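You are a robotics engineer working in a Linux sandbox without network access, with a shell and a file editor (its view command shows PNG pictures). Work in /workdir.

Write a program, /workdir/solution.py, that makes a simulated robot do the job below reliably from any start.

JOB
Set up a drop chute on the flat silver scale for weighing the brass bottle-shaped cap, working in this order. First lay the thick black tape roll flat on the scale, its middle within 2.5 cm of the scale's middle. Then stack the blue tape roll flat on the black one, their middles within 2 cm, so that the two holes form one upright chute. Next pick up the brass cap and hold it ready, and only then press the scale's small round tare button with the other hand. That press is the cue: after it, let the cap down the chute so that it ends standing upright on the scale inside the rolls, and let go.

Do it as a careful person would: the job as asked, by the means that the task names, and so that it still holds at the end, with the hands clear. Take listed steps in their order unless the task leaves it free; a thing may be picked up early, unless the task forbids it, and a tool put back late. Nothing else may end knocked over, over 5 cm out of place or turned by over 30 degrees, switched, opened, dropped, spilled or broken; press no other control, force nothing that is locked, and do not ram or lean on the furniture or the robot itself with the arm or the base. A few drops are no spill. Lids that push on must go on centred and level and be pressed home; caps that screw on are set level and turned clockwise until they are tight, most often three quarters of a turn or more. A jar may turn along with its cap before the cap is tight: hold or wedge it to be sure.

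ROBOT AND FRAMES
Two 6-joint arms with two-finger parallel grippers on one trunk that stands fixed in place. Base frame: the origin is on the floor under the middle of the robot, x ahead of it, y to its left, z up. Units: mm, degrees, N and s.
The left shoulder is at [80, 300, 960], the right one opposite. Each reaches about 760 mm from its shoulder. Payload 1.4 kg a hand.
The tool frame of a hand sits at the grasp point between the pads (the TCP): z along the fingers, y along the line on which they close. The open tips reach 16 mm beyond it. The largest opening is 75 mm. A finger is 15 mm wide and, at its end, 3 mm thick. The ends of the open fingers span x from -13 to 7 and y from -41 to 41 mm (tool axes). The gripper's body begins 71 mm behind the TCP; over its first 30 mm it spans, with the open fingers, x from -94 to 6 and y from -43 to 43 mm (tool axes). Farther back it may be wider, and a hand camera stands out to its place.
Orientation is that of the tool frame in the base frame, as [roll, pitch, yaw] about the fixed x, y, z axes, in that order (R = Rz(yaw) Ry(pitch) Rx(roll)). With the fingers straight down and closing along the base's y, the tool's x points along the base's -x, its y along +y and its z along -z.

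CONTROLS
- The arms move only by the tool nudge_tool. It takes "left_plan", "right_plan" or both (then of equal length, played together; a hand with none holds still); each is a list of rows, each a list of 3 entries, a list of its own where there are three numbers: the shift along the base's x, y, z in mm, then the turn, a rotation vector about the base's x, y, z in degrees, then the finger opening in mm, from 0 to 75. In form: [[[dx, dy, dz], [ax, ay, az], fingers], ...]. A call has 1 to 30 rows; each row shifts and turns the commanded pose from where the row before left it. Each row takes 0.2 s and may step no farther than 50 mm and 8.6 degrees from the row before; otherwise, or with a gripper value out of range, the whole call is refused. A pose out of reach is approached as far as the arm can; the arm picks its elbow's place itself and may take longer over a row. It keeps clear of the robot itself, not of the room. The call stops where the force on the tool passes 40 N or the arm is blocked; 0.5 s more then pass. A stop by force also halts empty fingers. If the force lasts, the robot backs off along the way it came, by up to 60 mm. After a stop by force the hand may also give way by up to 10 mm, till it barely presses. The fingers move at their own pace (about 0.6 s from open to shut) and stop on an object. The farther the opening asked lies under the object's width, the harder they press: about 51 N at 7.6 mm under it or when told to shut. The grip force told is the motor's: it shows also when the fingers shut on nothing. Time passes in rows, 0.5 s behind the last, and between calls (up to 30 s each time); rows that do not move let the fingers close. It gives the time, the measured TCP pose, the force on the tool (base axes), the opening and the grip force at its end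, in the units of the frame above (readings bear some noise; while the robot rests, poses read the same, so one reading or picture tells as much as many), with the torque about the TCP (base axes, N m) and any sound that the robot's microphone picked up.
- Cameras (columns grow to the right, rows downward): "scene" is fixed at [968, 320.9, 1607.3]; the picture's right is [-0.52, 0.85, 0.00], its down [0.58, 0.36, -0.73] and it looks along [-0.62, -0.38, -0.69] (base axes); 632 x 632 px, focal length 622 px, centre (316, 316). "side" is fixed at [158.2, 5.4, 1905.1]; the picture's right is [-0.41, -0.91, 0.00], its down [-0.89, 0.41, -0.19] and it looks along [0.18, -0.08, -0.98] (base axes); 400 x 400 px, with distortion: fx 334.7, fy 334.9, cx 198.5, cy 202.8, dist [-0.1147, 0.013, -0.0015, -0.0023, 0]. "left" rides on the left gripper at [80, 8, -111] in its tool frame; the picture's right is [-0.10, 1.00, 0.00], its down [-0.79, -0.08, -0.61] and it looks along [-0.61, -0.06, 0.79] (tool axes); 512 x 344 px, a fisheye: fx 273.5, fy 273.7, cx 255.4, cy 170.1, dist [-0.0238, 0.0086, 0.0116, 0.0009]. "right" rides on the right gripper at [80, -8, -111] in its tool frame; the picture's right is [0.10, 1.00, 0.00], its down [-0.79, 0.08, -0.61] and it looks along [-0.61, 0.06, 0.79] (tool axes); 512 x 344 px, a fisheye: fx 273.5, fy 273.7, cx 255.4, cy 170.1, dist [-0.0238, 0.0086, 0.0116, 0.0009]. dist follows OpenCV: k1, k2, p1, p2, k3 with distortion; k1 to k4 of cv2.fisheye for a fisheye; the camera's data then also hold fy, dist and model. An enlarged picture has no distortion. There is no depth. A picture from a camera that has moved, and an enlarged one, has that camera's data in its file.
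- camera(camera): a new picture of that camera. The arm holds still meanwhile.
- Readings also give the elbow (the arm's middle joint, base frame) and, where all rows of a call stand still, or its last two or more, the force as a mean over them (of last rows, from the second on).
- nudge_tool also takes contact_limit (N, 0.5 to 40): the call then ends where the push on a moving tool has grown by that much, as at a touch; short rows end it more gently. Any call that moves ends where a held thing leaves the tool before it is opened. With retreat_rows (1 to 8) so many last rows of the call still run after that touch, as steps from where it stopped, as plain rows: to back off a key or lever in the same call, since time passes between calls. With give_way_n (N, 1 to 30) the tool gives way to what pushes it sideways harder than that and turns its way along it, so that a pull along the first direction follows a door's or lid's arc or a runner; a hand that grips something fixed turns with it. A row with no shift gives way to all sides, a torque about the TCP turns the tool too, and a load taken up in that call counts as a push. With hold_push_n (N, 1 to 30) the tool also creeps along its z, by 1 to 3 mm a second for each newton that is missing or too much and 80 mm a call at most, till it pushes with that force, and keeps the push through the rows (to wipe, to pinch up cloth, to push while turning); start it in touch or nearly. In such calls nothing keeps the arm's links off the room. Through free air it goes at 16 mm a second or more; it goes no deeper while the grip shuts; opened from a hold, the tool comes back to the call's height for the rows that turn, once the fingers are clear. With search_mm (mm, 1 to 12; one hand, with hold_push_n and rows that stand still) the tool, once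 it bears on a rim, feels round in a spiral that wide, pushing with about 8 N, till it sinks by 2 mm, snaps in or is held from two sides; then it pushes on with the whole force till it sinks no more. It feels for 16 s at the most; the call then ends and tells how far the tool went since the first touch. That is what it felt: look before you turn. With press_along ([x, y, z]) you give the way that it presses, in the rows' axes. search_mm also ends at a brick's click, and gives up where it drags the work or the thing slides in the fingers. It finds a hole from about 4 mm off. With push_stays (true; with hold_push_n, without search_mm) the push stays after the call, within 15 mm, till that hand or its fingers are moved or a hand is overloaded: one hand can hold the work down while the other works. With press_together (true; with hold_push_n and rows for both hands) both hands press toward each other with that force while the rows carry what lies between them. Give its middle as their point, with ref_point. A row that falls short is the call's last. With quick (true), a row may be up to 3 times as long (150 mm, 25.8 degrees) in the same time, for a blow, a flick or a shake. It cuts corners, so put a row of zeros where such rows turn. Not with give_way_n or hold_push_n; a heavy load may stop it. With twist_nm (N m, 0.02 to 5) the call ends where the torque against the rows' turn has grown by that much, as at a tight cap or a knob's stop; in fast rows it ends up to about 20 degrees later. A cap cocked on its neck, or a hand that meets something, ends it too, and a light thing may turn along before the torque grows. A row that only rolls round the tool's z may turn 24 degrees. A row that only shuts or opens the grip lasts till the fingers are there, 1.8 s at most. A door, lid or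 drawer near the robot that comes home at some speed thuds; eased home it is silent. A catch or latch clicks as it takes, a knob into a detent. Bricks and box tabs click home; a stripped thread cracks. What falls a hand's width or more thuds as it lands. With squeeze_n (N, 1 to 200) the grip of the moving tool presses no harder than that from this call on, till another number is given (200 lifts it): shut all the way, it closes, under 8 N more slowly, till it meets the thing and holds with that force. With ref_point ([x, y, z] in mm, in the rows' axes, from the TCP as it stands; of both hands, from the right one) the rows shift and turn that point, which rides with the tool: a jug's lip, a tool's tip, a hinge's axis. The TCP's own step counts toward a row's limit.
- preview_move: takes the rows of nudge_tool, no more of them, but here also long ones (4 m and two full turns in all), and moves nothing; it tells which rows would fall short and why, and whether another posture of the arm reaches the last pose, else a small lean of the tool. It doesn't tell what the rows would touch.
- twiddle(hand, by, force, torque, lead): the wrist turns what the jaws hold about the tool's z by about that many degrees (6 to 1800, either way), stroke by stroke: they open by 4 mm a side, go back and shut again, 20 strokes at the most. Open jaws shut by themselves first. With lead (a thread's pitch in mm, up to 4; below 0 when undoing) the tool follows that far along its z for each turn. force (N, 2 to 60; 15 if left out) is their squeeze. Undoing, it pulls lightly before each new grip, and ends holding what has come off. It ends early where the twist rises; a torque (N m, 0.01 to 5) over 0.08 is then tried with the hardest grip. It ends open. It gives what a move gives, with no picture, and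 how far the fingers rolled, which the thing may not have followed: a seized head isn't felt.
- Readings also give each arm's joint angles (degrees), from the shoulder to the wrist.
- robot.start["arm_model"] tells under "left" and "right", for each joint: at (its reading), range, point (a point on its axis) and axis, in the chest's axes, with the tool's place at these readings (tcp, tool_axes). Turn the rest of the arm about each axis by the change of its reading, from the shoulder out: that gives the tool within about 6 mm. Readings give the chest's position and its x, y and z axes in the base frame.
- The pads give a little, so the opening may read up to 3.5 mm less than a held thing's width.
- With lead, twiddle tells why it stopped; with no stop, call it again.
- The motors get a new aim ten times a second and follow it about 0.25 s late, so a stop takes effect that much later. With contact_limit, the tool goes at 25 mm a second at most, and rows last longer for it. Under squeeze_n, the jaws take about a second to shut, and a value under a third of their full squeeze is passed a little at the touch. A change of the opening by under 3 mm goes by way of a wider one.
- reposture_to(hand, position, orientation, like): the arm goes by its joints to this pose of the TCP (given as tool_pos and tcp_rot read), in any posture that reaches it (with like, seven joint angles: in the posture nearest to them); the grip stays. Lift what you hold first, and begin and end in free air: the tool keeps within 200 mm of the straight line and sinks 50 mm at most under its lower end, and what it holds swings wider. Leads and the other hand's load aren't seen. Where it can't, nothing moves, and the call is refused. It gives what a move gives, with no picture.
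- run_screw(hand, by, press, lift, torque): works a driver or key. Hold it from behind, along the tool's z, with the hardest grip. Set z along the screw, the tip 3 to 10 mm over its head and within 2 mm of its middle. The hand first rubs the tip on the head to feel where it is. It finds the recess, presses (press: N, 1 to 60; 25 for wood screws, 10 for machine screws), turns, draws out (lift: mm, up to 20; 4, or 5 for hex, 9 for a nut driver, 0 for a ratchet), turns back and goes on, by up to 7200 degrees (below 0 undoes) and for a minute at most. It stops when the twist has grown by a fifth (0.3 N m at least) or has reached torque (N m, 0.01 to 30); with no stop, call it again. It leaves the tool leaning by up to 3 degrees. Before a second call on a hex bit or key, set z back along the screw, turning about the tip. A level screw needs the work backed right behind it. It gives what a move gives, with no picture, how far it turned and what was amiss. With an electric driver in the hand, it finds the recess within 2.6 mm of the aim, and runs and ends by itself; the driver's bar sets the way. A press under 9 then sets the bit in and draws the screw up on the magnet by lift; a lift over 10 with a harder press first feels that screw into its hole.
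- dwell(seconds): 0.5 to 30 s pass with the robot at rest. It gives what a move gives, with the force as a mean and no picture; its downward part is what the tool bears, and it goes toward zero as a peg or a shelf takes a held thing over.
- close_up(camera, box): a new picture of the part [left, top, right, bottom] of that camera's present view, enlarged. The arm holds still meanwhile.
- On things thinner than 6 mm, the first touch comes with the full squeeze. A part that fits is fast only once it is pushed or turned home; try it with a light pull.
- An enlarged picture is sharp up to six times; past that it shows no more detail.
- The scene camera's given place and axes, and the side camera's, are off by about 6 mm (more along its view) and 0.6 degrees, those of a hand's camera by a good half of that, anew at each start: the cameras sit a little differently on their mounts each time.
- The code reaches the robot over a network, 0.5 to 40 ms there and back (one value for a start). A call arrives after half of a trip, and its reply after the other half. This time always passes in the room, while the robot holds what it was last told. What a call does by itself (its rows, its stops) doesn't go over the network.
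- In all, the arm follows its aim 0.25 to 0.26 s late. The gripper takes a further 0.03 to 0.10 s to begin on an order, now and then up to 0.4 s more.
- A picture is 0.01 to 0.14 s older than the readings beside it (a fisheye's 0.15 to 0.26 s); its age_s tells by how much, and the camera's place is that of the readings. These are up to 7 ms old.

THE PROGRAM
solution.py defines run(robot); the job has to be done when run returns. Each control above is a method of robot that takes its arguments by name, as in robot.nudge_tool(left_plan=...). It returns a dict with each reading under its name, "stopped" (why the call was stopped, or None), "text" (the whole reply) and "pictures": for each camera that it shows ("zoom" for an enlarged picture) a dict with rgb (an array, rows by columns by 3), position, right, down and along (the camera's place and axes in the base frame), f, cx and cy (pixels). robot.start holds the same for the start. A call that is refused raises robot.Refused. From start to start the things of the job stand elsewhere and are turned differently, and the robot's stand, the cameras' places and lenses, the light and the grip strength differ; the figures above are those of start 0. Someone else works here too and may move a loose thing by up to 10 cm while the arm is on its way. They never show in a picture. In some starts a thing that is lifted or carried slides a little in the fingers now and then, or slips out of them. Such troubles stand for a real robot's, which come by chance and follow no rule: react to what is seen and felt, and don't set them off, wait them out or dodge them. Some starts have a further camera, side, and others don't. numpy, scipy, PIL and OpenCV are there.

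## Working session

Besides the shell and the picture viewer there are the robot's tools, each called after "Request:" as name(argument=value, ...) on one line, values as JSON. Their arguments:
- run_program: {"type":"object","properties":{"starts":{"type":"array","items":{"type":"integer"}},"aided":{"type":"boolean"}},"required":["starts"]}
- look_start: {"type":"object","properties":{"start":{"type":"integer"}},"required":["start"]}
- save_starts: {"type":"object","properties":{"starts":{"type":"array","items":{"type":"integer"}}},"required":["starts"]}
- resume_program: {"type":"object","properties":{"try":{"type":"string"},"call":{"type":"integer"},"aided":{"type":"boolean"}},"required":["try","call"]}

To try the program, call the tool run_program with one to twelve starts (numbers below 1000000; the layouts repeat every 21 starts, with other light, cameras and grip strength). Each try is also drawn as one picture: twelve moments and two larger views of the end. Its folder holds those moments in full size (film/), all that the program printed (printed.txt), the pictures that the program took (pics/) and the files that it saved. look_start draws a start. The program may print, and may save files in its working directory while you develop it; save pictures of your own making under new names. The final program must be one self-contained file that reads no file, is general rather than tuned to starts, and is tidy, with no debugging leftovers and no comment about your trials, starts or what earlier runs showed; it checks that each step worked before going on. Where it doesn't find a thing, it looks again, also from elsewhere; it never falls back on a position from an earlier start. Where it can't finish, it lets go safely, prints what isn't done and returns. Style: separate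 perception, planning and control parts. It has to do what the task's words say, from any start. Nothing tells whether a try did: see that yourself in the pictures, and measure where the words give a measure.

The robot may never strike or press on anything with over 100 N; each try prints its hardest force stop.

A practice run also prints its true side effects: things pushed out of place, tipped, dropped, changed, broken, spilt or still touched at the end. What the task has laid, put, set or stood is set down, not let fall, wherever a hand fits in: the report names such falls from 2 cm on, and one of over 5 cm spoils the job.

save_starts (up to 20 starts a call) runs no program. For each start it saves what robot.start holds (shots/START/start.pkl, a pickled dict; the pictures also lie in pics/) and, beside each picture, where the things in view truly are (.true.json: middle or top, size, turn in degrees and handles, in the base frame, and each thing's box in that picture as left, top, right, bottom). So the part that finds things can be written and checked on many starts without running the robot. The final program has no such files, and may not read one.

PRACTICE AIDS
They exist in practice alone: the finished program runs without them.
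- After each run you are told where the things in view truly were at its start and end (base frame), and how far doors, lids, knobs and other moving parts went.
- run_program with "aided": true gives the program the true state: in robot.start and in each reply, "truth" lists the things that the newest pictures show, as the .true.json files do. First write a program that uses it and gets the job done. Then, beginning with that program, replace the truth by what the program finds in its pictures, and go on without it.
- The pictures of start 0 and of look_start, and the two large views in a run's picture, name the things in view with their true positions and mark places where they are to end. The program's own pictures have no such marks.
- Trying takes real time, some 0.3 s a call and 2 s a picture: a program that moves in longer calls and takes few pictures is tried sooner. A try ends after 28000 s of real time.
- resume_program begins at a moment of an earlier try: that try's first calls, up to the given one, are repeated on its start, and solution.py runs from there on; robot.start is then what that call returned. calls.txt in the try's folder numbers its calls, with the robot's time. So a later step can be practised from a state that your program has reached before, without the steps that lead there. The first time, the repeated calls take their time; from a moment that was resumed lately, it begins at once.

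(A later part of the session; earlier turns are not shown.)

Request:
run_program(starts=[90,91,92,93,94,95,96,97,98,99,100,101])

```text
start 90: the program ran to its end; ended at 256 s after 164 calls; force stops 0; side effects: none; picture: runs/040_start90/film.png
truly, at the start (base frame, mm): duct tape middle [433.0, 470.0, 924.0], turned 135.0 degrees; parts scale middle [421.0, 186.0, 909.0], turned 12.0 degrees; masking tape middle [389.0, -147.0, 912.0], turned 158.0 degrees; brass master cap middle [594.0, 440.0, 939.0], turned -38.0 degrees; parts scale tare button middle [493.0, 113.0, 919.0], slid to -0.0 (shut 0.0, open 2.0); count button middle [240.0, 690.0, 984.0], slid to -0.0 (shut 0.0, open 4.0); park button middle [240.0, 760.0, 984.0], slid to -0.0 (shut 0.0, open 4.0); ring lift switch middle [360.0, 690.0, 987.0], turned to 0.0 degrees (shut 0.0, open 60.0); load button middle [240.0, 830.0, 984.0], slid to -0.0 (shut 0.0, open 4.0); red light switch middle [360.0, 790.0, 987.0], turned to 60.0 degrees (shut 0.0, open 60.0); gauge plunger middle [395.0, -740.0, 1152.0], slid to -0.0 (shut 0.0, open 32.0); lane dial middle [240.0, 926.0, 986.0], turned to 0.0 degrees (shut 0.0, open 150.0); air pressure knob middle [360.0, 900.0, 986.0], turned to 180.0 degrees (shut 0.0, open 270.0)
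truly, at the end (base frame, mm): duct tape middle [423.0, 185.0, 942.0], turned 90.0 degrees; parts scale middle [421.0, 186.0, 909.0], turned 12.0 degrees; masking tape middle [423.0, 186.0, 978.0], turned -169.0 degrees; brass master cap middle [425.0, 183.0, 957.0], turned -70.0 degrees; parts scale tare button middle [493.0, 113.0, 919.0], slid to -0.0 (shut 0.0, open 2.0); count button middle [240.0, 690.0, 984.0], slid to -0.0 (shut 0.0, open 4.0); ring lift switch middle [360.0, 690.0, 987.0], turned to 0.0 degrees (shut 0.0, open 60.0); left start button middle [635.0, 255.0, 962.0], slid to -0.0 (shut 0.0, open 4.0); right start button middle [635.0, -255.0, 962.0], slid to -0.0 (shut 0.0, open 4.0); gauge plunger middle [395.0, -740.0, 1152.0], slid to -0.0 (shut 0.0, open 32.0); park button middle [240.0, 760.0, 984.0], slid to -0.0 (shut 0.0, open 4.0); pocket tray middle [668.0, -460.0, 915.0], turned -93.0 degrees
truly, parts that move: parts scale tare button slides from 0 (shut) to 2 (open) mm: -0 at the start, -0 to 2 on the way, -0 at the end; count button slides from 0 (shut) to 4 (open) mm: -0 at the start, -0 to -0 on the way, -0 at the end; park button slides from 0 (shut) to 4 (open) mm: -0 at the start, -0 to -0 on the way, -0 at the end; ring lift switch turns from 0 (shut) to 60 (open) degrees: 0 at the start, 0 to 0 on the way, 0 at the end; load button slides from 0 (shut) to 4 (open) mm: -0 at the start, -0 to -0 on the way, -0 at the end; red light switch turns from 0 (shut) to 60 (open) degrees: 60 at the start, 60 to 60 on the way, 60 at the end; gauge plunger slides from 0 (shut) to 32 (open) mm: -0 at the start, -0 to -0 on the way, -0 at the end; lane dial turns from 0 (shut) to 150 (open) degrees: 0 at the start, 0 to 0 on the way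, 0 at the end
Done: the cap stands upright in the chute on the tared scale.

start 91: the program ran to its end; ended at 246 s after 159 calls; force stops 0; side effects: none; picture: runs/040_start91/film.png
truly, at the start (base frame, mm): duct tape middle [558.0, 269.0, 924.0], turned -2.0 degrees; parts scale middle [580.0, 63.0, 909.0], turned 173.0 degrees; masking tape middle [560.0, -219.0, 912.0], turned -171.0 degrees; brass master cap middle [709.0, 326.0, 939.0], turned 32.0 degrees; parts scale tare button middle [536.0, 155.0, 919.0], slid to -0.0 (shut 0.0, open 2.0); left start button middle [785.0, 255.0, 962.0], slid to -0.0 (shut 0.0, open 4.0); right start button middle [785.0, -255.0, 962.0], slid to -0.0 (shut 0.0, open 4.0); count button middle [390.0, 690.0, 984.0], slid to -0.0 (shut 0.0, open 4.0); ring lift switch middle [510.0, 690.0, 987.0], turned to 0.0 degrees (shut 0.0, open 60.0)
truly, at the end (base frame, mm): duct tape middle [579.0, 61.0, 942.0], turned -18.0 degrees; parts scale middle [580.0, 63.0, 909.0], turned 173.0 degrees; masking tape middle [580.0, 64.0, 978.0], turned -158.0 degrees; brass master cap middle [579.0, 62.0, 957.0], turned 5.0 degrees; parts scale tare button middle [536.0, 155.0, 919.0], slid to -0.0 (shut 0.0, open 2.0); count button middle [390.0, 690.0, 984.0], slid to -0.0 (shut 0.0, open 4.0); ring lift switch middle [510.0, 690.0, 987.0], turned to 0.0 degrees (shut 0.0, open 60.0); park button middle [390.0, 760.0, 984.0], slid to -0.0 (shut 0.0, open 4.0)
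truly, parts that move: parts scale tare button slides from 0 (shut) to 2 (open) mm: -0 at the start, -0 to 2 on the way, -0 at the end; left start button slides from 0 (shut) to 4 (open) mm: -0 at the start, -0 to -0 on the way, -0 at the end; right start button slides from 0 (shut) to 4 (open) mm: -0 at the start, -0 to -0 on the way, -0 at the end; count button slides from 0 (shut) to 4 (open) mm: -0 at the start, -0 to -0 on the way, -0 at the end; ring lift switch turns from 0 (shut) to 60 (open) degrees: 0 at the start, 0 to 0 on the way, 0 at the end; park button slides from 0 (shut) to 4 (open) mm: -0 at the start, -0 to -0 on the way, -0 at the end
Done: the cap stands upright in the chute on the tared scale.

start 92: the program ran to its end; ended at 247 s after 160 calls; force stops 0; side effects: none; picture: runs/040_start92/film.png
truly, at the start (base frame, mm): duct tape middle [543.0, 279.0, 924.0], turned 121.0 degrees; parts scale middle [536.0, -17.0, 909.0], turned 16.0 degrees; masking tape middle [457.0, -333.0, 912.0], turned -67.0 degrees; brass master cap middle [688.0, 66.0, 939.0], turned -127.0 degrees; parts scale tare button middle [613.0, -84.0, 919.0], slid to -0.0 (shut 0.0, open 2.0); ring lift switch middle [360.0, 640.0, 987.0], turned to 0.0 degrees (shut 0.0, open 60.0); left start button middle [635.0, 205.0, 962.0], slid to -0.0 (shut 0.0, open 4.0); gauge plunger middle [395.0, -790.0, 1152.0], slid to -0.0 (shut 0.0, open 32.0); park button middle [240.0, 710.0, 984.0], slid to -0.0 (shut 0.0, open 4.0); right start button middle [635.0, -305.0, 962.0], slid to -0.0 (shut 0.0, open 4.0); red light switch middle [360.0, 740.0, 987.0], turned to 60.0 degrees (shut 0.0, open 60.0)
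truly, at the end (base frame, mm): duct tape middle [537.0, -19.0, 942.0], turned 92.0 degrees; parts scale middle [536.0, -17.0, 909.0], turned 16.0 degrees; masking tape middle [535.0, -19.0, 978.0], turned -49.0 degrees; brass master cap middle [539.0, -22.0, 957.0], turned -136.0 degrees; parts scale tare button middle [613.0, -84.0, 919.0], slid to -0.0 (shut 0.0, open 2.0); ring lift switch middle [360.0, 640.0, 987.0], turned to 0.0 degrees (shut 0.0, open 60.0); right start button middle [635.0, -305.0, 962.0], slid to -0.0 (shut 0.0, open 4.0); park button middle [240.0, 710.0, 984.0], slid to -0.0 (shut 0.0, open 4.0); left start button middle [635.0, 205.0, 962.0], slid to -0.0 (shut 0.0, open 4.0); red light switch middle [360.0, 740.0, 987.0], turned to 60.0 degrees (shut 0.0, open 60.0); pocket tray middle [668.0, -510.0, 915.0], turned -93.0 degrees; load button middle [240.0, 780.0, 984.0], slid to -0.0 (shut 0.0, open 4.0); gauge plunger middle [395.0, -790.0, 1152.0], slid to -0.0 (shut 0.0, open 32.0)
truly, parts that move: parts scale tare button slides from 0 (shut) to 2 (open) mm: -0 at the start, -0 to 2 on the way, -0 at the end; ring lift switch turns from 0 (shut) to 60 (open) degrees: 0 at the start, 0 to 0 on the way, 0 at the end; left start button slides from 0 (shut) to 4 (open) mm: -0 at the start, -0 to -0 on the way, -0 at the end; gauge plunger slides from 0 (shut) to 32 (open) mm: -0 at the start, -0 to -0 on the way, -0 at the end; park button slides from 0 (shut) to 4 (open) mm: -0 at the start, -0 to -0 on the way, -0 at the end; right start button slides from 0 (shut) to 4 (open) mm: -0 at the start, -0 to -0 on the way, -0 at the end; red light switch turns from 0 (shut) to 60 (open) degrees: 60 at the start, 60 to 60 on the way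, 60 at the end; load button slides from 0 (shut) to 4 (open) mm: -0 at the start, -0 to -0 on the way, -0 at the end
Done: the cap stands upright in the chute on the tared scale.

start 93: the program ran to its end; ended at 321 s after 190 calls; force stops 0; side effects: none; picture: runs/040_start93/film.png
truly, at the start (base frame, mm): duct tape middle [514.0, 382.0, 924.0], turned 104.0 degrees; parts scale middle [542.0, 138.0, 909.0], turned -158.0 degrees; masking tape middle [567.0, -90.0, 912.0], turned -52.0 degrees; brass master cap middle [661.0, 371.0, 939.0], turned -27.0 degrees; parts scale tare button middle [459.0, 197.0, 919.0], slid to -0.0 (shut 0.0, open 2.0); count button middle [290.0, 690.0, 984.0], slid to -0.0 (shut 0.0, open 4.0); park button middle [290.0, 760.0, 984.0], slid to -0.0 (shut 0.0, open 4.0); ring lift switch middle [410.0, 690.0, 987.0], turned to 0.0 degrees (shut 0.0, open 60.0); red light switch middle [410.0, 790.0, 987.0], turned to 60.0 degrees (shut 0.0, open 60.0); right start button middle [685.0, -255.0, 962.0], slid to -0.0 (shut 0.0, open 4.0); pocket tray middle [718.0, -460.0, 915.0], turned -93.0 degrees; air pressure knob middle [410.0, 900.0, 986.0], turned to 180.0 degrees (shut 0.0, open 270.0)
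truly, at the end (base frame, mm): duct tape middle [541.0, 138.0, 942.0], turned 63.0 degrees; parts scale middle [542.0, 138.0, 909.0], turned -158.0 degrees; masking tape middle [541.0, 138.0, 978.0], turned -29.0 degrees; brass master cap middle [541.0, 137.0, 957.0], turned -53.0 degrees; parts scale tare button middle [459.0, 197.0, 919.0], slid to -0.0 (shut 0.0, open 2.0); count button middle [290.0, 690.0, 984.0], slid to -0.0 (shut 0.0, open 4.0); ring lift switch middle [410.0, 690.0, 987.0], turned to 0.0 degrees (shut 0.0, open 60.0); gauge plunger middle [445.0, -740.0, 1152.0], slid to -0.0 (shut 0.0, open 32.0); left start button middle [685.0, 255.0, 962.0], slid to -0.0 (shut 0.0, open 4.0); right start button middle [685.0, -255.0, 962.0], slid to -0.0 (shut 0.0, open 4.0)
truly, parts that move: parts scale tare button slides from 0 (shut) to 2 (open) mm: -0 at the start, -0 to 2 on the way, -0 at the end; count button slides from 0 (shut) to 4 (open) mm: -0 at the start, -0 to -0 on the way, -0 at the end; park button slides from 0 (shut) to 4 (open) mm: -0 at the start, -0 to -0 on the way, -0 at the end; ring lift switch turns from 0 (shut) to 60 (open) degrees: 0 at the start, 0 to 0 on the way, 0 at the end; red light switch turns from 0 (shut) to 60 (open) degrees: 60 at the start, 60 to 60 on the way, 60 at the end; right start button slides from 0 (shut) to 4 (open) mm: -0 at the start, -0 to -0 on the way, -0 at the end; air pressure knob turns from 0 (shut) to 270 (open) degrees: 180 at the start, 180 to 180 on the way, 180 at the end; left start button slides from 0 (shut) to 4 (open) mm: -0 at the start, -0 to -0 on the way, -0 at the end
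Setback: the black roll has moved.
Setback: the blue roll has slipped out of the fingers.
Done: the cap stands upright in the chute on the tared scale.

start 94: the program ran to its end; ended at 247 s after 164 calls; force stops 0; side effects: none; picture: runs/040_start94/film.png
truly, at the start (base frame, mm): duct tape middle [497.0, 145.0, 924.0], turned -85.0 degrees; parts scale middle [564.0, -95.0, 909.0], turned -76.0 degrees; masking tape middle [512.0, -278.0, 912.0], turned -85.0 degrees; brass master cap middle [619.0, 151.0, 939.0], turned 33.0 degrees; parts scale tare button middle [494.0, -169.0, 919.0], slid to -0.0 (shut 0.0, open 2.0); right start button middle [685.0, -255.0, 962.0], slid to -0.0 (shut 0.0, open 4.0); left start button middle [685.0, 255.0, 962.0], slid to -0.0 (shut 0.0, open 4.0); pocket tray middle [718.0, -460.0, 915.0], turned -93.0 degrees
truly, at the end (base frame, mm): duct tape middle [565.0, -94.0, 942.0], turned -105.0 degrees; parts scale middle [564.0, -95.0, 909.0], turned -76.0 degrees; masking tape middle [565.0, -94.0, 978.0], turned -78.0 degrees; brass master cap middle [565.0, -94.0, 957.0], turned 4.0 degrees; parts scale tare button middle [494.0, -169.0, 919.0], slid to -0.0 (shut 0.0, open 2.0); ring lift switch middle [410.0, 690.0, 987.0], turned to 0.0 degrees (shut 0.0, open 60.0); gauge plunger middle [445.0, -740.0, 1152.0], slid to -0.0 (shut 0.0, open 32.0); left start button middle [685.0, 255.0, 962.0], slid to -0.0 (shut 0.0, open 4.0); right start button middle [685.0, -255.0, 962.0], slid to -0.0 (shut 0.0, open 4.0)
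truly, parts that move: parts scale tare button slides from 0 (shut) to 2 (open) mm: -0 at the start, -0 to 2 on the way, -0 at the end; right start button slides from 0 (shut) to 4 (open) mm: -0 at the start, -0 to -0 on the way, -0 at the end; left start button slides from 0 (shut) to 4 (open) mm: -0 at the start, -0 to -0 on the way, -0 at the end; ring lift switch turns from 0 (shut) to 60 (open) degrees: 0 at the start, 0 to 0 on the way, 0 at the end; gauge plunger slides from 0 (shut) to 32 (open) mm: -0 at the start, -0 to -0 on the way, -0 at the end; count button slides from 0 (shut) to 4 (open) mm: -0 at the start, -0 to -0 on the way, -0 at the end; park button slides from 0 (shut) to 4 (open) mm: -0 at the start, -0 to -0 on the way, -0 at the end
Done: the cap stands upright in the chute on the tared scale.

start 95: the program ran to its end; ended at 261 s after 170 calls; force stops 0; side effects: none; picture: runs/040_start95/film.png
truly, at the start (base frame, mm): duct tape middle [436.0, 210.0, 924.0], turned 150.0 degrees; parts scale middle [501.0, -76.0, 909.0], turned -113.0 degrees; masking tape middle [527.0, -296.0, 912.0], turned -163.0 degrees; brass master cap middle [732.0, 165.0, 939.0], turned 77.0 degrees; parts scale tare button middle [400.0, -94.0, 919.0], slid to -0.0 (shut 0.0, open 2.0); left start button middle [685.0, 355.0, 962.0], slid to -0.0 (shut 0.0, open 4.0); right start button middle [685.0, -155.0, 962.0], slid to -0.0 (shut 0.0, open 4.0); pocket tray middle [718.0, -360.0, 915.0], turned -93.0 degrees
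truly, at the end (base frame, mm): duct tape middle [503.0, -78.0, 942.0], turned 119.0 degrees; parts scale middle [501.0, -76.0, 909.0], turned -113.0 degrees; masking tape middle [504.0, -76.0, 978.0], turned -135.0 degrees; brass master cap middle [504.0, -78.0, 957.0], turned 48.0 degrees; parts scale tare button middle [400.0, -94.0, 919.0], slid to -0.0 (shut 0.0, open 2.0); gauge plunger middle [445.0, -640.0, 1152.0], slid to -0.0 (shut 0.0, open 32.0); left start button middle [685.0, 355.0, 962.0], slid to -0.0 (shut 0.0, open 4.0)
truly, parts that move: parts scale tare button slides from 0 (shut) to 2 (open) mm: -0 at the start, -0 to 2 on the way, -0 at the end; left start button slides from 0 (shut) to 4 (open) mm: -0 at the start, -0 to -0 on the way, -0 at the end; right start button slides from 0 (shut) to 4 (open) mm: -0 at the start, -0 to -0 on the way, -0 at the end; gauge plunger slides from 0 (shut) to 32 (open) mm: -0 at the start, -0 to -0 on the way, -0 at the end; count button slides from 0 (shut) to 4 (open) mm: -0 at the start, -0 to -0 on the way, -0 at the end
Setback: the blue roll has moved.
Done: the cap stands upright in the chute on the tared scale.

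start 96: the program ran to its end; ended at 286 s after 176 calls; force stops 0; side effects: none; picture: runs/040_start96/film.png
truly, at the start (base frame, mm): duct tape middle [476.0, 373.0, 924.0], turned 109.0 degrees; parts scale middle [495.0, 107.0, 909.0], turned -178.0 degrees; masking tape middle [542.0, -84.0, 912.0], turned -2.0 degrees; brass master cap middle [676.0, 201.0, 939.0], turned 28.0 degrees; parts scale tare button middle [437.0, 191.0, 919.0], slid to -0.0 (shut 0.0, open 2.0); count button middle [290.0, 690.0, 984.0], slid to -0.0 (shut 0.0, open 4.0); park button middle [290.0, 760.0, 984.0], slid to -0.0 (shut 0.0, open 4.0); ring lift switch middle [410.0, 690.0, 987.0], turned to 0.0 degrees (shut 0.0, open 60.0); load button middle [290.0, 830.0, 984.0], slid to -0.0 (shut 0.0, open 4.0); red light switch middle [410.0, 790.0, 987.0], turned to 60.0 degrees (shut 0.0, open 60.0); right start button middle [685.0, -255.0, 962.0], slid to -0.0 (shut 0.0, open 4.0); lane dial middle [290.0, 926.0, 986.0], turned to 0.0 degrees (shut 0.0, open 150.0); pocket tray middle [718.0, -460.0, 915.0], turned -93.0 degrees; air pressure knob middle [410.0, 900.0, 986.0], turned to 180.0 degrees (shut 0.0, open 270.0)
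truly, at the end (base frame, mm): duct tape middle [496.0, 105.0, 942.0], turned 91.0 degrees; parts scale middle [495.0, 107.0, 909.0], turned -178.0 degrees; masking tape middle [494.0, 108.0, 978.0], turned 7.0 degrees; brass master cap middle [498.0, 105.0, 957.0], turned 26.0 degrees; parts scale tare button middle [437.0, 191.0, 919.0], slid to -0.0 (shut 0.0, open 2.0); count button middle [290.0, 690.0, 984.0], slid to -0.0 (shut 0.0, open 4.0); ring lift switch middle [410.0, 690.0, 987.0], turned to 0.0 degrees (shut 0.0, open 60.0); park button middle [290.0, 760.0, 984.0], slid to -0.0 (shut 0.0, open 4.0); gauge plunger middle [445.0, -740.0, 1152.0], slid to -0.0 (shut 0.0, open 32.0); right start button middle [685.0, -255.0, 962.0], slid to -0.0 (shut 0.0, open 4.0); left start button middle [685.0, 255.0, 962.0], slid to -0.0 (shut 0.0, open 4.0)
truly, parts that move: parts scale tare button slides from 0 (shut) to 2 (open) mm: -0 at the start, -0 to 2 on the way, -0 at the end; count button slides from 0 (shut) to 4 (open) mm: -0 at the start, -0 to -0 on the way, -0 at the end; park button slides from 0 (shut) to 4 (open) mm: -0 at the start, -0 to -0 on the way, -0 at the end; ring lift switch turns from 0 (shut) to 60 (open) degrees: 0 at the start, 0 to 0 on the way, 0 at the end; load button slides from 0 (shut) to 4 (open) mm: -0 at the start, -0 to -0 on the way, -0 at the end; red light switch turns from 0 (shut) to 60 (open) degrees: 60 at the start, 60 to 60 on the way, 60 at the end; right start button slides from 0 (shut) to 4 (open) mm: -0 at the start, -0 to -0 on the way, -0 at the end; lane dial turns from 0 (shut) to 150 (open) degrees: 0 at the start, 0 to 0 on the way, 0 at the end
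Setback: the black roll has moved.
Done: the cap stands upright in the chute on the tared scale.

start 97: the program ran to its end; ended at 258 s after 167 calls; force stops 0; side effects: none; picture: runs/040_start97/film.png
truly, at the start (base frame, mm): duct tape middle [534.0, 384.0, 924.0], turned -138.0 degrees; parts scale middle [411.0, 35.0, 909.0], turned -178.0 degrees; masking tape middle [517.0, -178.0, 912.0], turned 172.0 degrees; brass master cap middle [699.0, 146.0, 939.0], turned -122.0 degrees; parts scale tare button middle [353.0, 119.0, 919.0], slid to -0.0 (shut 0.0, open 2.0); gauge plunger middle [395.0, -590.0, 1152.0], slid to -0.0 (shut 0.0, open 32.0); count button middle [240.0, 840.0, 984.0], slid to -0.0 (shut 0.0, open 4.0); ring lift switch middle [360.0, 840.0, 987.0], turned to 0.0 degrees (shut 0.0, open 60.0); park button middle [240.0, 910.0, 984.0], slid to -0.0 (shut 0.0, open 4.0); left start button middle [635.0, 405.0, 962.0], slid to -0.0 (shut 0.0, open 4.0)
truly, at the end (base frame, mm): duct tape middle [412.0, 33.0, 942.0], turned 173.0 degrees; parts scale middle [411.0, 35.0, 909.0], turned -178.0 degrees; masking tape middle [412.0, 35.0, 978.0], turned -163.0 degrees; brass master cap middle [413.0, 33.0, 957.0], turned -145.0 degrees; parts scale tare button middle [353.0, 119.0, 919.0], slid to -0.0 (shut 0.0, open 2.0); gauge plunger middle [395.0, -590.0, 1152.0], slid to -0.0 (shut 0.0, open 32.0); left start button middle [635.0, 405.0, 962.0], slid to -0.0 (shut 0.0, open 4.0); pocket tray middle [668.0, -310.0, 915.0], turned -93.0 degrees; right start button middle [635.0, -105.0, 962.0], slid to -0.0 (shut 0.0, open 4.0)
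truly, parts that move: parts scale tare button slides from 0 (shut) to 2 (open) mm: -0 at the start, -0 to 2 on the way, -0 at the end; gauge plunger slides from 0 (shut) to 32 (open) mm: -0 at the start, -0 to -0 on the way, -0 at the end; count button slides from 0 (shut) to 4 (open) mm: -0 at the start, -0 to -0 on the way, -0 at the end; ring lift switch turns from 0 (shut) to 60 (open) degrees: 0 at the start, 0 to 0 on the way, 0 at the end; park button slides from 0 (shut) to 4 (open) mm: -0 at the start, -0 to -0 on the way, -0 at the end; left start button slides from 0 (shut) to 4 (open) mm: -0 at the start, -0 to -0 on the way, -0 at the end; right start button slides from 0 (shut) to 4 (open) mm: -0 at the start, -0 to -0 on the way, -0 at the end
Setback: the black roll has moved.
Done: the cap stands upright in the chute on the tared scale.

start 98: the program ran to its end; ended at 252 s after 161 calls; force stops 0; side effects: none; picture: runs/040_start98/film.png
truly, at the start (base frame, mm): duct tape middle [536.0, 209.0, 924.0], turned -161.0 degrees; parts scale middle [544.0, -96.0, 909.0], turned -97.0 degrees; masking tape middle [507.0, -362.0, 912.0], turned 26.0 degrees; brass master cap middle [582.0, 45.0, 939.0], turned -14.0 degrees; parts scale tare button middle [452.0, -140.0, 919.0], slid to -0.0 (shut 0.0, open 2.0); left start button middle [685.0, 305.0, 962.0], slid to -0.0 (shut 0.0, open 4.0); right start button middle [685.0, -205.0, 962.0], slid to -0.0 (shut 0.0, open 4.0); pocket tray middle [718.0, -410.0, 915.0], turned -93.0 degrees
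truly, at the end (base frame, mm): duct tape middle [545.0, -99.0, 942.0], turned 165.0 degrees; parts scale middle [544.0, -96.0, 909.0], turned -97.0 degrees; masking tape middle [546.0, -97.0, 978.0], turned 52.0 degrees; brass master cap middle [549.0, -95.0, 957.0], turned -19.0 degrees; parts scale tare button middle [452.0, -140.0, 919.0], slid to -0.0 (shut 0.0, open 2.0); gauge plunger middle [445.0, -690.0, 1152.0], slid to -0.0 (shut 0.0, open 32.0); ring lift switch middle [410.0, 740.0, 987.0], turned to 0.0 degrees (shut 0.0, open 60.0); left start button middle [685.0, 305.0, 962.0], slid to -0.0 (shut 0.0, open 4.0); right start button middle [685.0, -205.0, 962.0], slid to -0.0 (shut 0.0, open 4.0)
truly, parts that move: parts scale tare button slides from 0 (shut) to 2 (open) mm: -0 at the start, -0 to 2 on the way, -0 at the end; left start button slides from 0 (shut) to 4 (open) mm: -0 at the start, -0 to -0 on the way, -0 at the end; right start button slides from 0 (shut) to 4 (open) mm: -0 at the start, -0 to -0 on the way, -0 at the end; ring lift switch turns from 0 (shut) to 60 (open) degrees: 0 at the start, 0 to 0 on the way, 0 at the end; gauge plunger slides from 0 (shut) to 32 (open) mm: -0 at the start, -0 to -0 on the way, -0 at the end
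Done: the cap stands upright in the chute on the tared scale.

start 99: the program ran to its end; ended at 244 s after 158 calls; force stops 0; side effects: none; picture: runs/040_start99/film.png
truly, at the start (base frame, mm): duct tape middle [518.0, 34.0, 924.0], turned 178.0 degrees; parts scale middle [491.0, -198.0, 909.0], turned -87.0 degrees; masking tape middle [556.0, -446.0, 912.0], turned -93.0 degrees; brass master cap middle [644.0, -37.0, 939.0], turned 90.0 degrees; parts scale tare button middle [408.0, -257.0, 919.0], slid to -0.0 (shut 0.0, open 2.0); right start button middle [685.0, -305.0, 962.0], slid to -0.0 (shut 0.0, open 4.0); left start button middle [685.0, 205.0, 962.0], slid to -0.0 (shut 0.0, open 4.0)
truly, at the end (base frame, mm): duct tape middle [492.0, -198.0, 942.0], turned 157.0 degrees; parts scale middle [491.0, -198.0, 909.0], turned -87.0 degrees; masking tape middle [490.0, -197.0, 978.0], turned -64.0 degrees; brass master cap middle [493.0, -196.0, 957.0], turned 87.0 degrees; parts scale tare button middle [408.0, -257.0, 919.0], slid to -0.0 (shut 0.0, open 2.0); ring lift switch middle [410.0, 640.0, 987.0], turned to 0.0 degrees (shut 0.0, open 60.0); red light switch middle [410.0, 740.0, 987.0], turned to 60.0 degrees (shut 0.0, open 60.0); right start button middle [685.0, -305.0, 962.0], slid to -0.0 (shut 0.0, open 4.0); left start button middle [685.0, 205.0, 962.0], slid to -0.0 (shut 0.0, open 4.0)
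truly, parts that move: parts scale tare button slides from 0 (shut) to 2 (open) mm: -0 at the start, -0 to 2 on the way, -0 at the end; right start button slides from 0 (shut) to 4 (open) mm: -0 at the start, -0 to -0 on the way, -0 at the end; left start button slides from 0 (shut) to 4 (open) mm: -0 at the start, -0 to -0 on the way, -0 at the end; count button slides from 0 (shut) to 4 (open) mm: -0 at the start, -0 to -0 on the way, -0 at the end; ring lift switch turns from 0 (shut) to 60 (open) degrees: 0 at the start, 0 to 0 on the way, 0 at the end; red light switch turns from 0 (shut) to 60 (open) degrees: 60 at the start, 60 to 60 on the way, 60 at the end; park button slides from 0 (shut) to 4 (open) mm: -0 at the start, -0 to -0 on the way, -0 at the end; gauge plunger slides from 0 (shut) to 32 (open) mm: -0 at the start, -0 to -0 on the way, -0 at the end
Done: the cap stands upright in the chute on the tared scale.

start 100: the program ran to its end; ended at 257 s after 162 calls; force stops 0; side effects: none; picture: runs/040_start100/film.png
truly, at the start (base frame, mm): duct tape middle [610.0, 198.0, 924.0], turned 55.0 degrees; parts scale middle [482.0, -77.0, 909.0], turned -127.0 degrees; masking tape middle [452.0, -341.0, 912.0], turned -81.0 degrees; brass master cap middle [672.0, -7.0, 939.0], turned 104.0 degrees; parts scale tare button middle [380.0, -70.0, 919.0], slid to -0.0 (shut 0.0, open 2.0); ring lift switch middle [410.0, 490.0, 987.0], turned to 0.0 degrees (shut 0.0, open 60.0); park button middle [290.0, 560.0, 984.0], slid to -0.0 (shut 0.0, open 4.0); red light switch middle [410.0, 590.0, 987.0], turned to 60.0 degrees (shut 0.0, open 60.0); load button middle [290.0, 630.0, 984.0], slid to -0.0 (shut 0.0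, open 4.0); right start button middle [685.0, -455.0, 962.0], slid to -0.0 (shut 0.0, open 4.0); air pressure knob middle [410.0, 700.0, 986.0], turned to 180.0 degrees (shut 0.0, open 270.0); lane dial middle [290.0, 726.0, 986.0], turned to 0.0 degrees (shut 0.0, open 150.0)
truly, at the end (base frame, mm): duct tape middle [483.0, -79.0, 942.0], turned 20.0 degrees; parts scale middle [482.0, -77.0, 909.0], turned -127.0 degrees; masking tape middle [484.0, -76.0, 978.0], turned -49.0 degrees; brass master cap middle [485.0, -80.0, 957.0], turned 89.0 degrees; parts scale tare button middle [380.0, -70.0, 919.0], slid to -0.0 (shut 0.0, open 2.0); count button middle [290.0, 490.0, 984.0], slid to -0.0 (shut 0.0, open 4.0); ring lift switch middle [410.0, 490.0, 987.0], turned to 0.0 degrees (shut 0.0, open 60.0); park button middle [290.0, 560.0, 984.0], slid to -0.0 (shut 0.0, open 4.0); red light switch middle [410.0, 590.0, 987.0], turned to 60.0 degrees (shut 0.0, open 60.0); load button middle [290.0, 630.0, 984.0], slid to -0.0 (shut 0.0, open 4.0); air pressure knob middle [410.0, 700.0, 986.0], turned to 180.0 degrees (shut 0.0, open 270.0); lane dial middle [290.0, 726.0, 986.0], turned to 0.0 degrees (shut 0.0, open 150.0); right start button middle [685.0, -455.0, 962.0], slid to -0.0 (shut 0.0, open 4.0)
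truly, parts that move: parts scale tare button slides from 0 (shut) to 2 (open) mm: -0 at the start, -0 to 2 on the way, -0 at the end; ring lift switch turns from 0 (shut) to 60 (open) degrees: 0 at the start, 0 to 0 on the way, 0 at the end; park button slides from 0 (shut) to 4 (open) mm: -0 at the start, -0 to -0 on the way, -0 at the end; red light switch turns from 0 (shut) to 60 (open) degrees: 60 at the start, 60 to 60 on the way, 60 at the end; load button slides from 0 (shut) to 4 (open) mm: -0 at the start, -0 to -0 on the way, -0 at the end; right start button slides from 0 (shut) to 4 (open) mm: -0 at the start, -0 to -0 on the way, -0 at the end; air pressure knob turns from 0 (shut) to 270 (open) degrees: 180 at the start, 180 to 180 on the way, 180 at the end; lane dial turns from 0 (shut) to 150 (open) degrees: 0 at the start, 0 to 0 on the way, 0 at the end
Done: the cap stands upright in the chute on the tared scale.

start 101: the program ran to its end; ended at 268 s after 185 calls; force stops 0; side effects: none; picture: runs/040_start101/film.png
truly, at the start (base frame, mm): duct tape middle [379.0, 234.0, 924.0], turned -97.0 degrees; parts scale middle [464.0, -12.0, 909.0], turned -87.0 degrees; masking tape middle [503.0, -316.0, 912.0], turned 180.0 degrees; brass master cap middle [682.0, 45.0, 939.0], turned 145.0 degrees; parts scale tare button middle [381.0, -71.0, 919.0], slid to -0.0 (shut 0.0, open 2.0); gauge plunger middle [395.0, -690.0, 1152.0], slid to -0.0 (shut 0.0, open 32.0); left start button middle [635.0, 305.0, 962.0], slid to -0.0 (shut 0.0, open 4.0); ring lift switch middle [360.0, 740.0, 987.0], turned to 0.0 degrees (shut 0.0, open 60.0); count button middle [240.0, 740.0, 984.0], slid to -0.0 (shut 0.0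, open 4.0)
truly, at the end (base frame, mm): duct tape middle [464.0, -12.0, 942.0], turned -117.0 degrees; parts scale middle [464.0, -12.0, 909.0], turned -87.0 degrees; masking tape middle [466.0, -11.0, 978.0], turned -141.0 degrees; brass master cap middle [467.0, -13.0, 957.0], turned 137.0 degrees; parts scale tare button middle [381.0, -71.0, 919.0], slid to -0.0 (shut 0.0, open 2.0); gauge plunger middle [395.0, -690.0, 1152.0], slid to -0.0 (shut 0.0, open 32.0); left start button middle [635.0, 305.0, 962.0], slid to -0.0 (shut 0.0, open 4.0); count button middle [240.0, 740.0, 984.0], slid to -0.0 (shut 0.0, open 4.0); ring lift switch middle [360.0, 740.0, 987.0], turned to 0.0 degrees (shut 0.0, open 60.0); right start button middle [635.0, -205.0, 962.0], slid to -0.0 (shut 0.0, open 4.0); pocket tray middle [668.0, -410.0, 915.0], turned -93.0 degrees
truly, parts that move: parts scale tare button slides from 0 (shut) to 2 (open) mm: -0 at the start, -0 to 2 on the way, -0 at the end; gauge plunger slides from 0 (shut) to 32 (open) mm: -0 at the start, -0 to -0 on the way, -0 at the end; left start button slides from 0 (shut) to 4 (open) mm: -0 at the start, -0 to -0 on the way, -0 at the end; ring lift switch turns from 0 (shut) to 60 (open) degrees: 0 at the start, 0 to 0 on the way, 0 at the end; count button slides from 0 (shut) to 4 (open) mm: -0 at the start, -0 to -0 on the way, -0 at the end; right start button slides from 0 (shut) to 4 (open) mm: -0 at the start, -0 to -0 on the way, -0 at the end
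Done: the cap stands upright in the chute on the tared scale.
```

View /workdir/runs/040_start93/film.png

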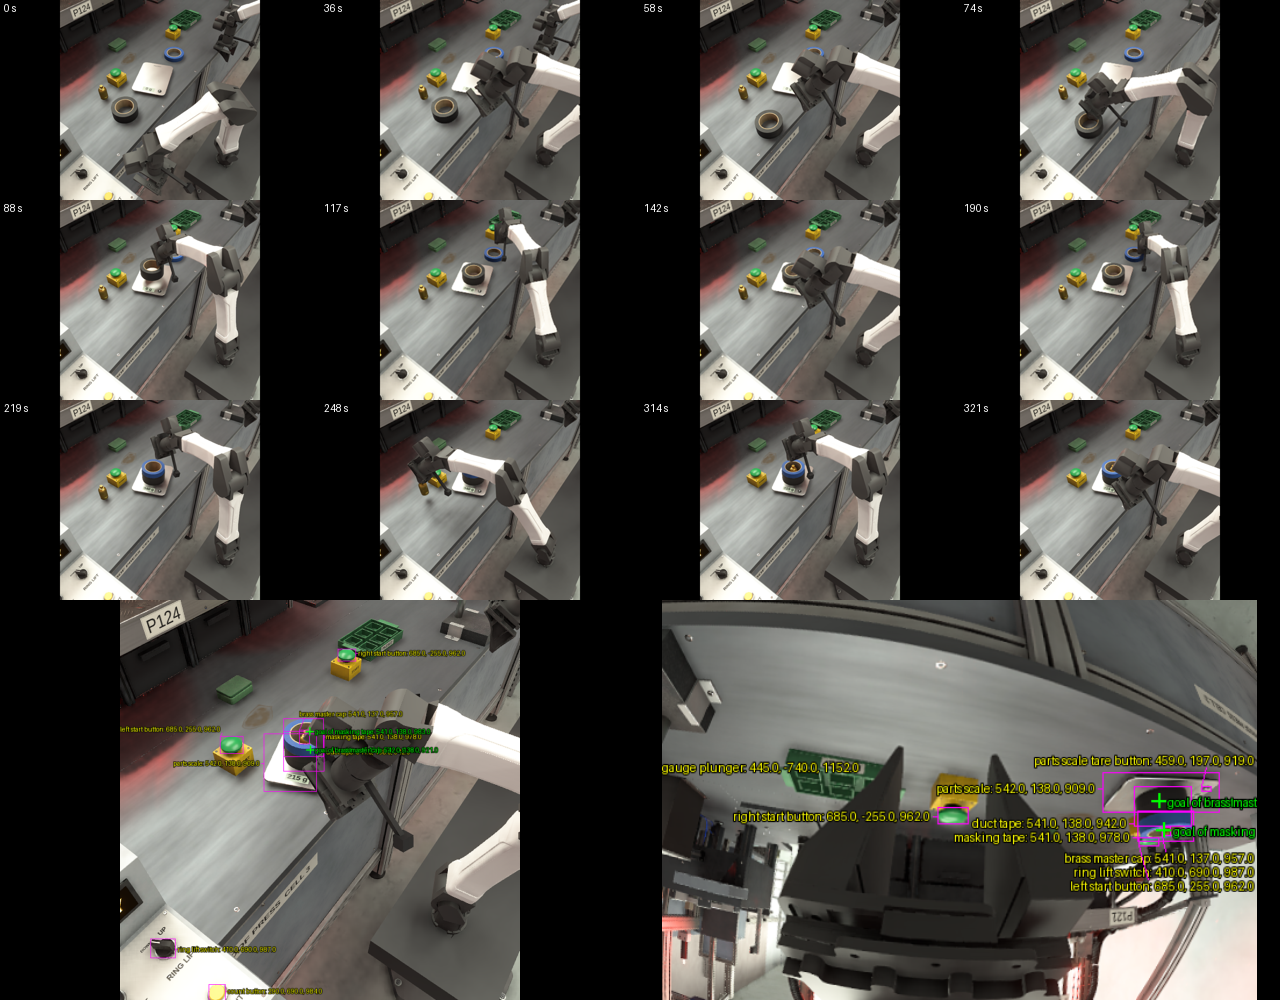

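```bash
cd /workdir && md5sum solution.py runs/040_start101/solution.py runs/039_start78/solution.py && grep -h -v "^Done" runs/039_start*/printed.txt runs/040_start*/printed.txt | sort | uniq -c; grep -c "^Done" runs/0{39,40}_start*/printed.txt | grep -c ":1"; grep -n "#" solution.py | grep -v "# ====\|# ----" | cut -c1-170
```

```text
10a104e7a7e66656a67a0651d7eee6a1  solution.py
10a104e7a7e66656a67a0651d7eee6a1  runs/040_start101/solution.py
10a104e7a7e66656a67a0651d7eee6a1  runs/039_start78/solution.py
      1 Setback: a move of the right hand was stopped.
      5 Setback: the black roll has moved.
      1 Setback: the blue roll has moved.
      2 Setback: the blue roll has slipped out of the fingers.
      1 The robot reports: stopped in row 1 (right hand): the held thing left the tool; the commanded pose is now the measured one.
24
17:# Geometry
97:# An edge probe is a row of nine numbers: a point of a visible edge, the edge's direction
98:# (the inner side lies to its left, seen from the camera), and the colour that the inner
99:# side has more of (zeros if any contrast will do).
171:# Every shape has a name, a height and a size (the radius of a ball that holds it), a signed
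172:# distance, its edge probes, and a patch of surface whose warmth, (red - blue) / (red + blue),
173:# must lie in a given range.  An eye is a camera's place in the shape's own frame.
333:    # Cross sections of a finger: z, x of its back edge, and y of its two sides beyond half the opening.
386:    STIFFNESS = np.array([110.0, 110.0, 110.0, 14.0, 14.0, 14.0])       # N m per radian
444:# Perception
546:            if pair == {Cap, StartButton}:                      # brass against yellow
548:            elif pair == {Cap, Roll} and thing.shape is CAP:    # the cap's foot against tan card
718:# Perception over time: the estimate of the world
724:SEEN = 0.5          # least support for a thing to count as seen where it is expected
725:SURE = 0.65         # least support for it to count as seen elsewhere
1034:# Planning
1118:    BESIDE_BUTTONS = 370.0      # the bench is free this far to the sides of its start buttons
1287:# Control
1297:    MOST_SHORTFALL = 26.0       # mm that friction alone can keep the hand from its aim
1493:# The job
1498:    # Where a hand looks from, and waits: x, y (mirrored for the right hand), z, azimuth and tilt.
1501:    MOST_SLIDE = 40.0       # mm by which a thing can come to hang lower and still be held
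1507:        self.homes = []         # where the loose things have stood
1508:        self.laid = set()       # the things that have come to their present place by being set down
1542:        for shape in shapes:            # what may have been moved must not be taken for an error of the arm
1594:            self.seek_lost()            # first, since a thing that has fallen may hide another
1710:            self.world.regrip(self.world.thing(shape).moved(-gap * UP))     # it has slid, and is down already
```

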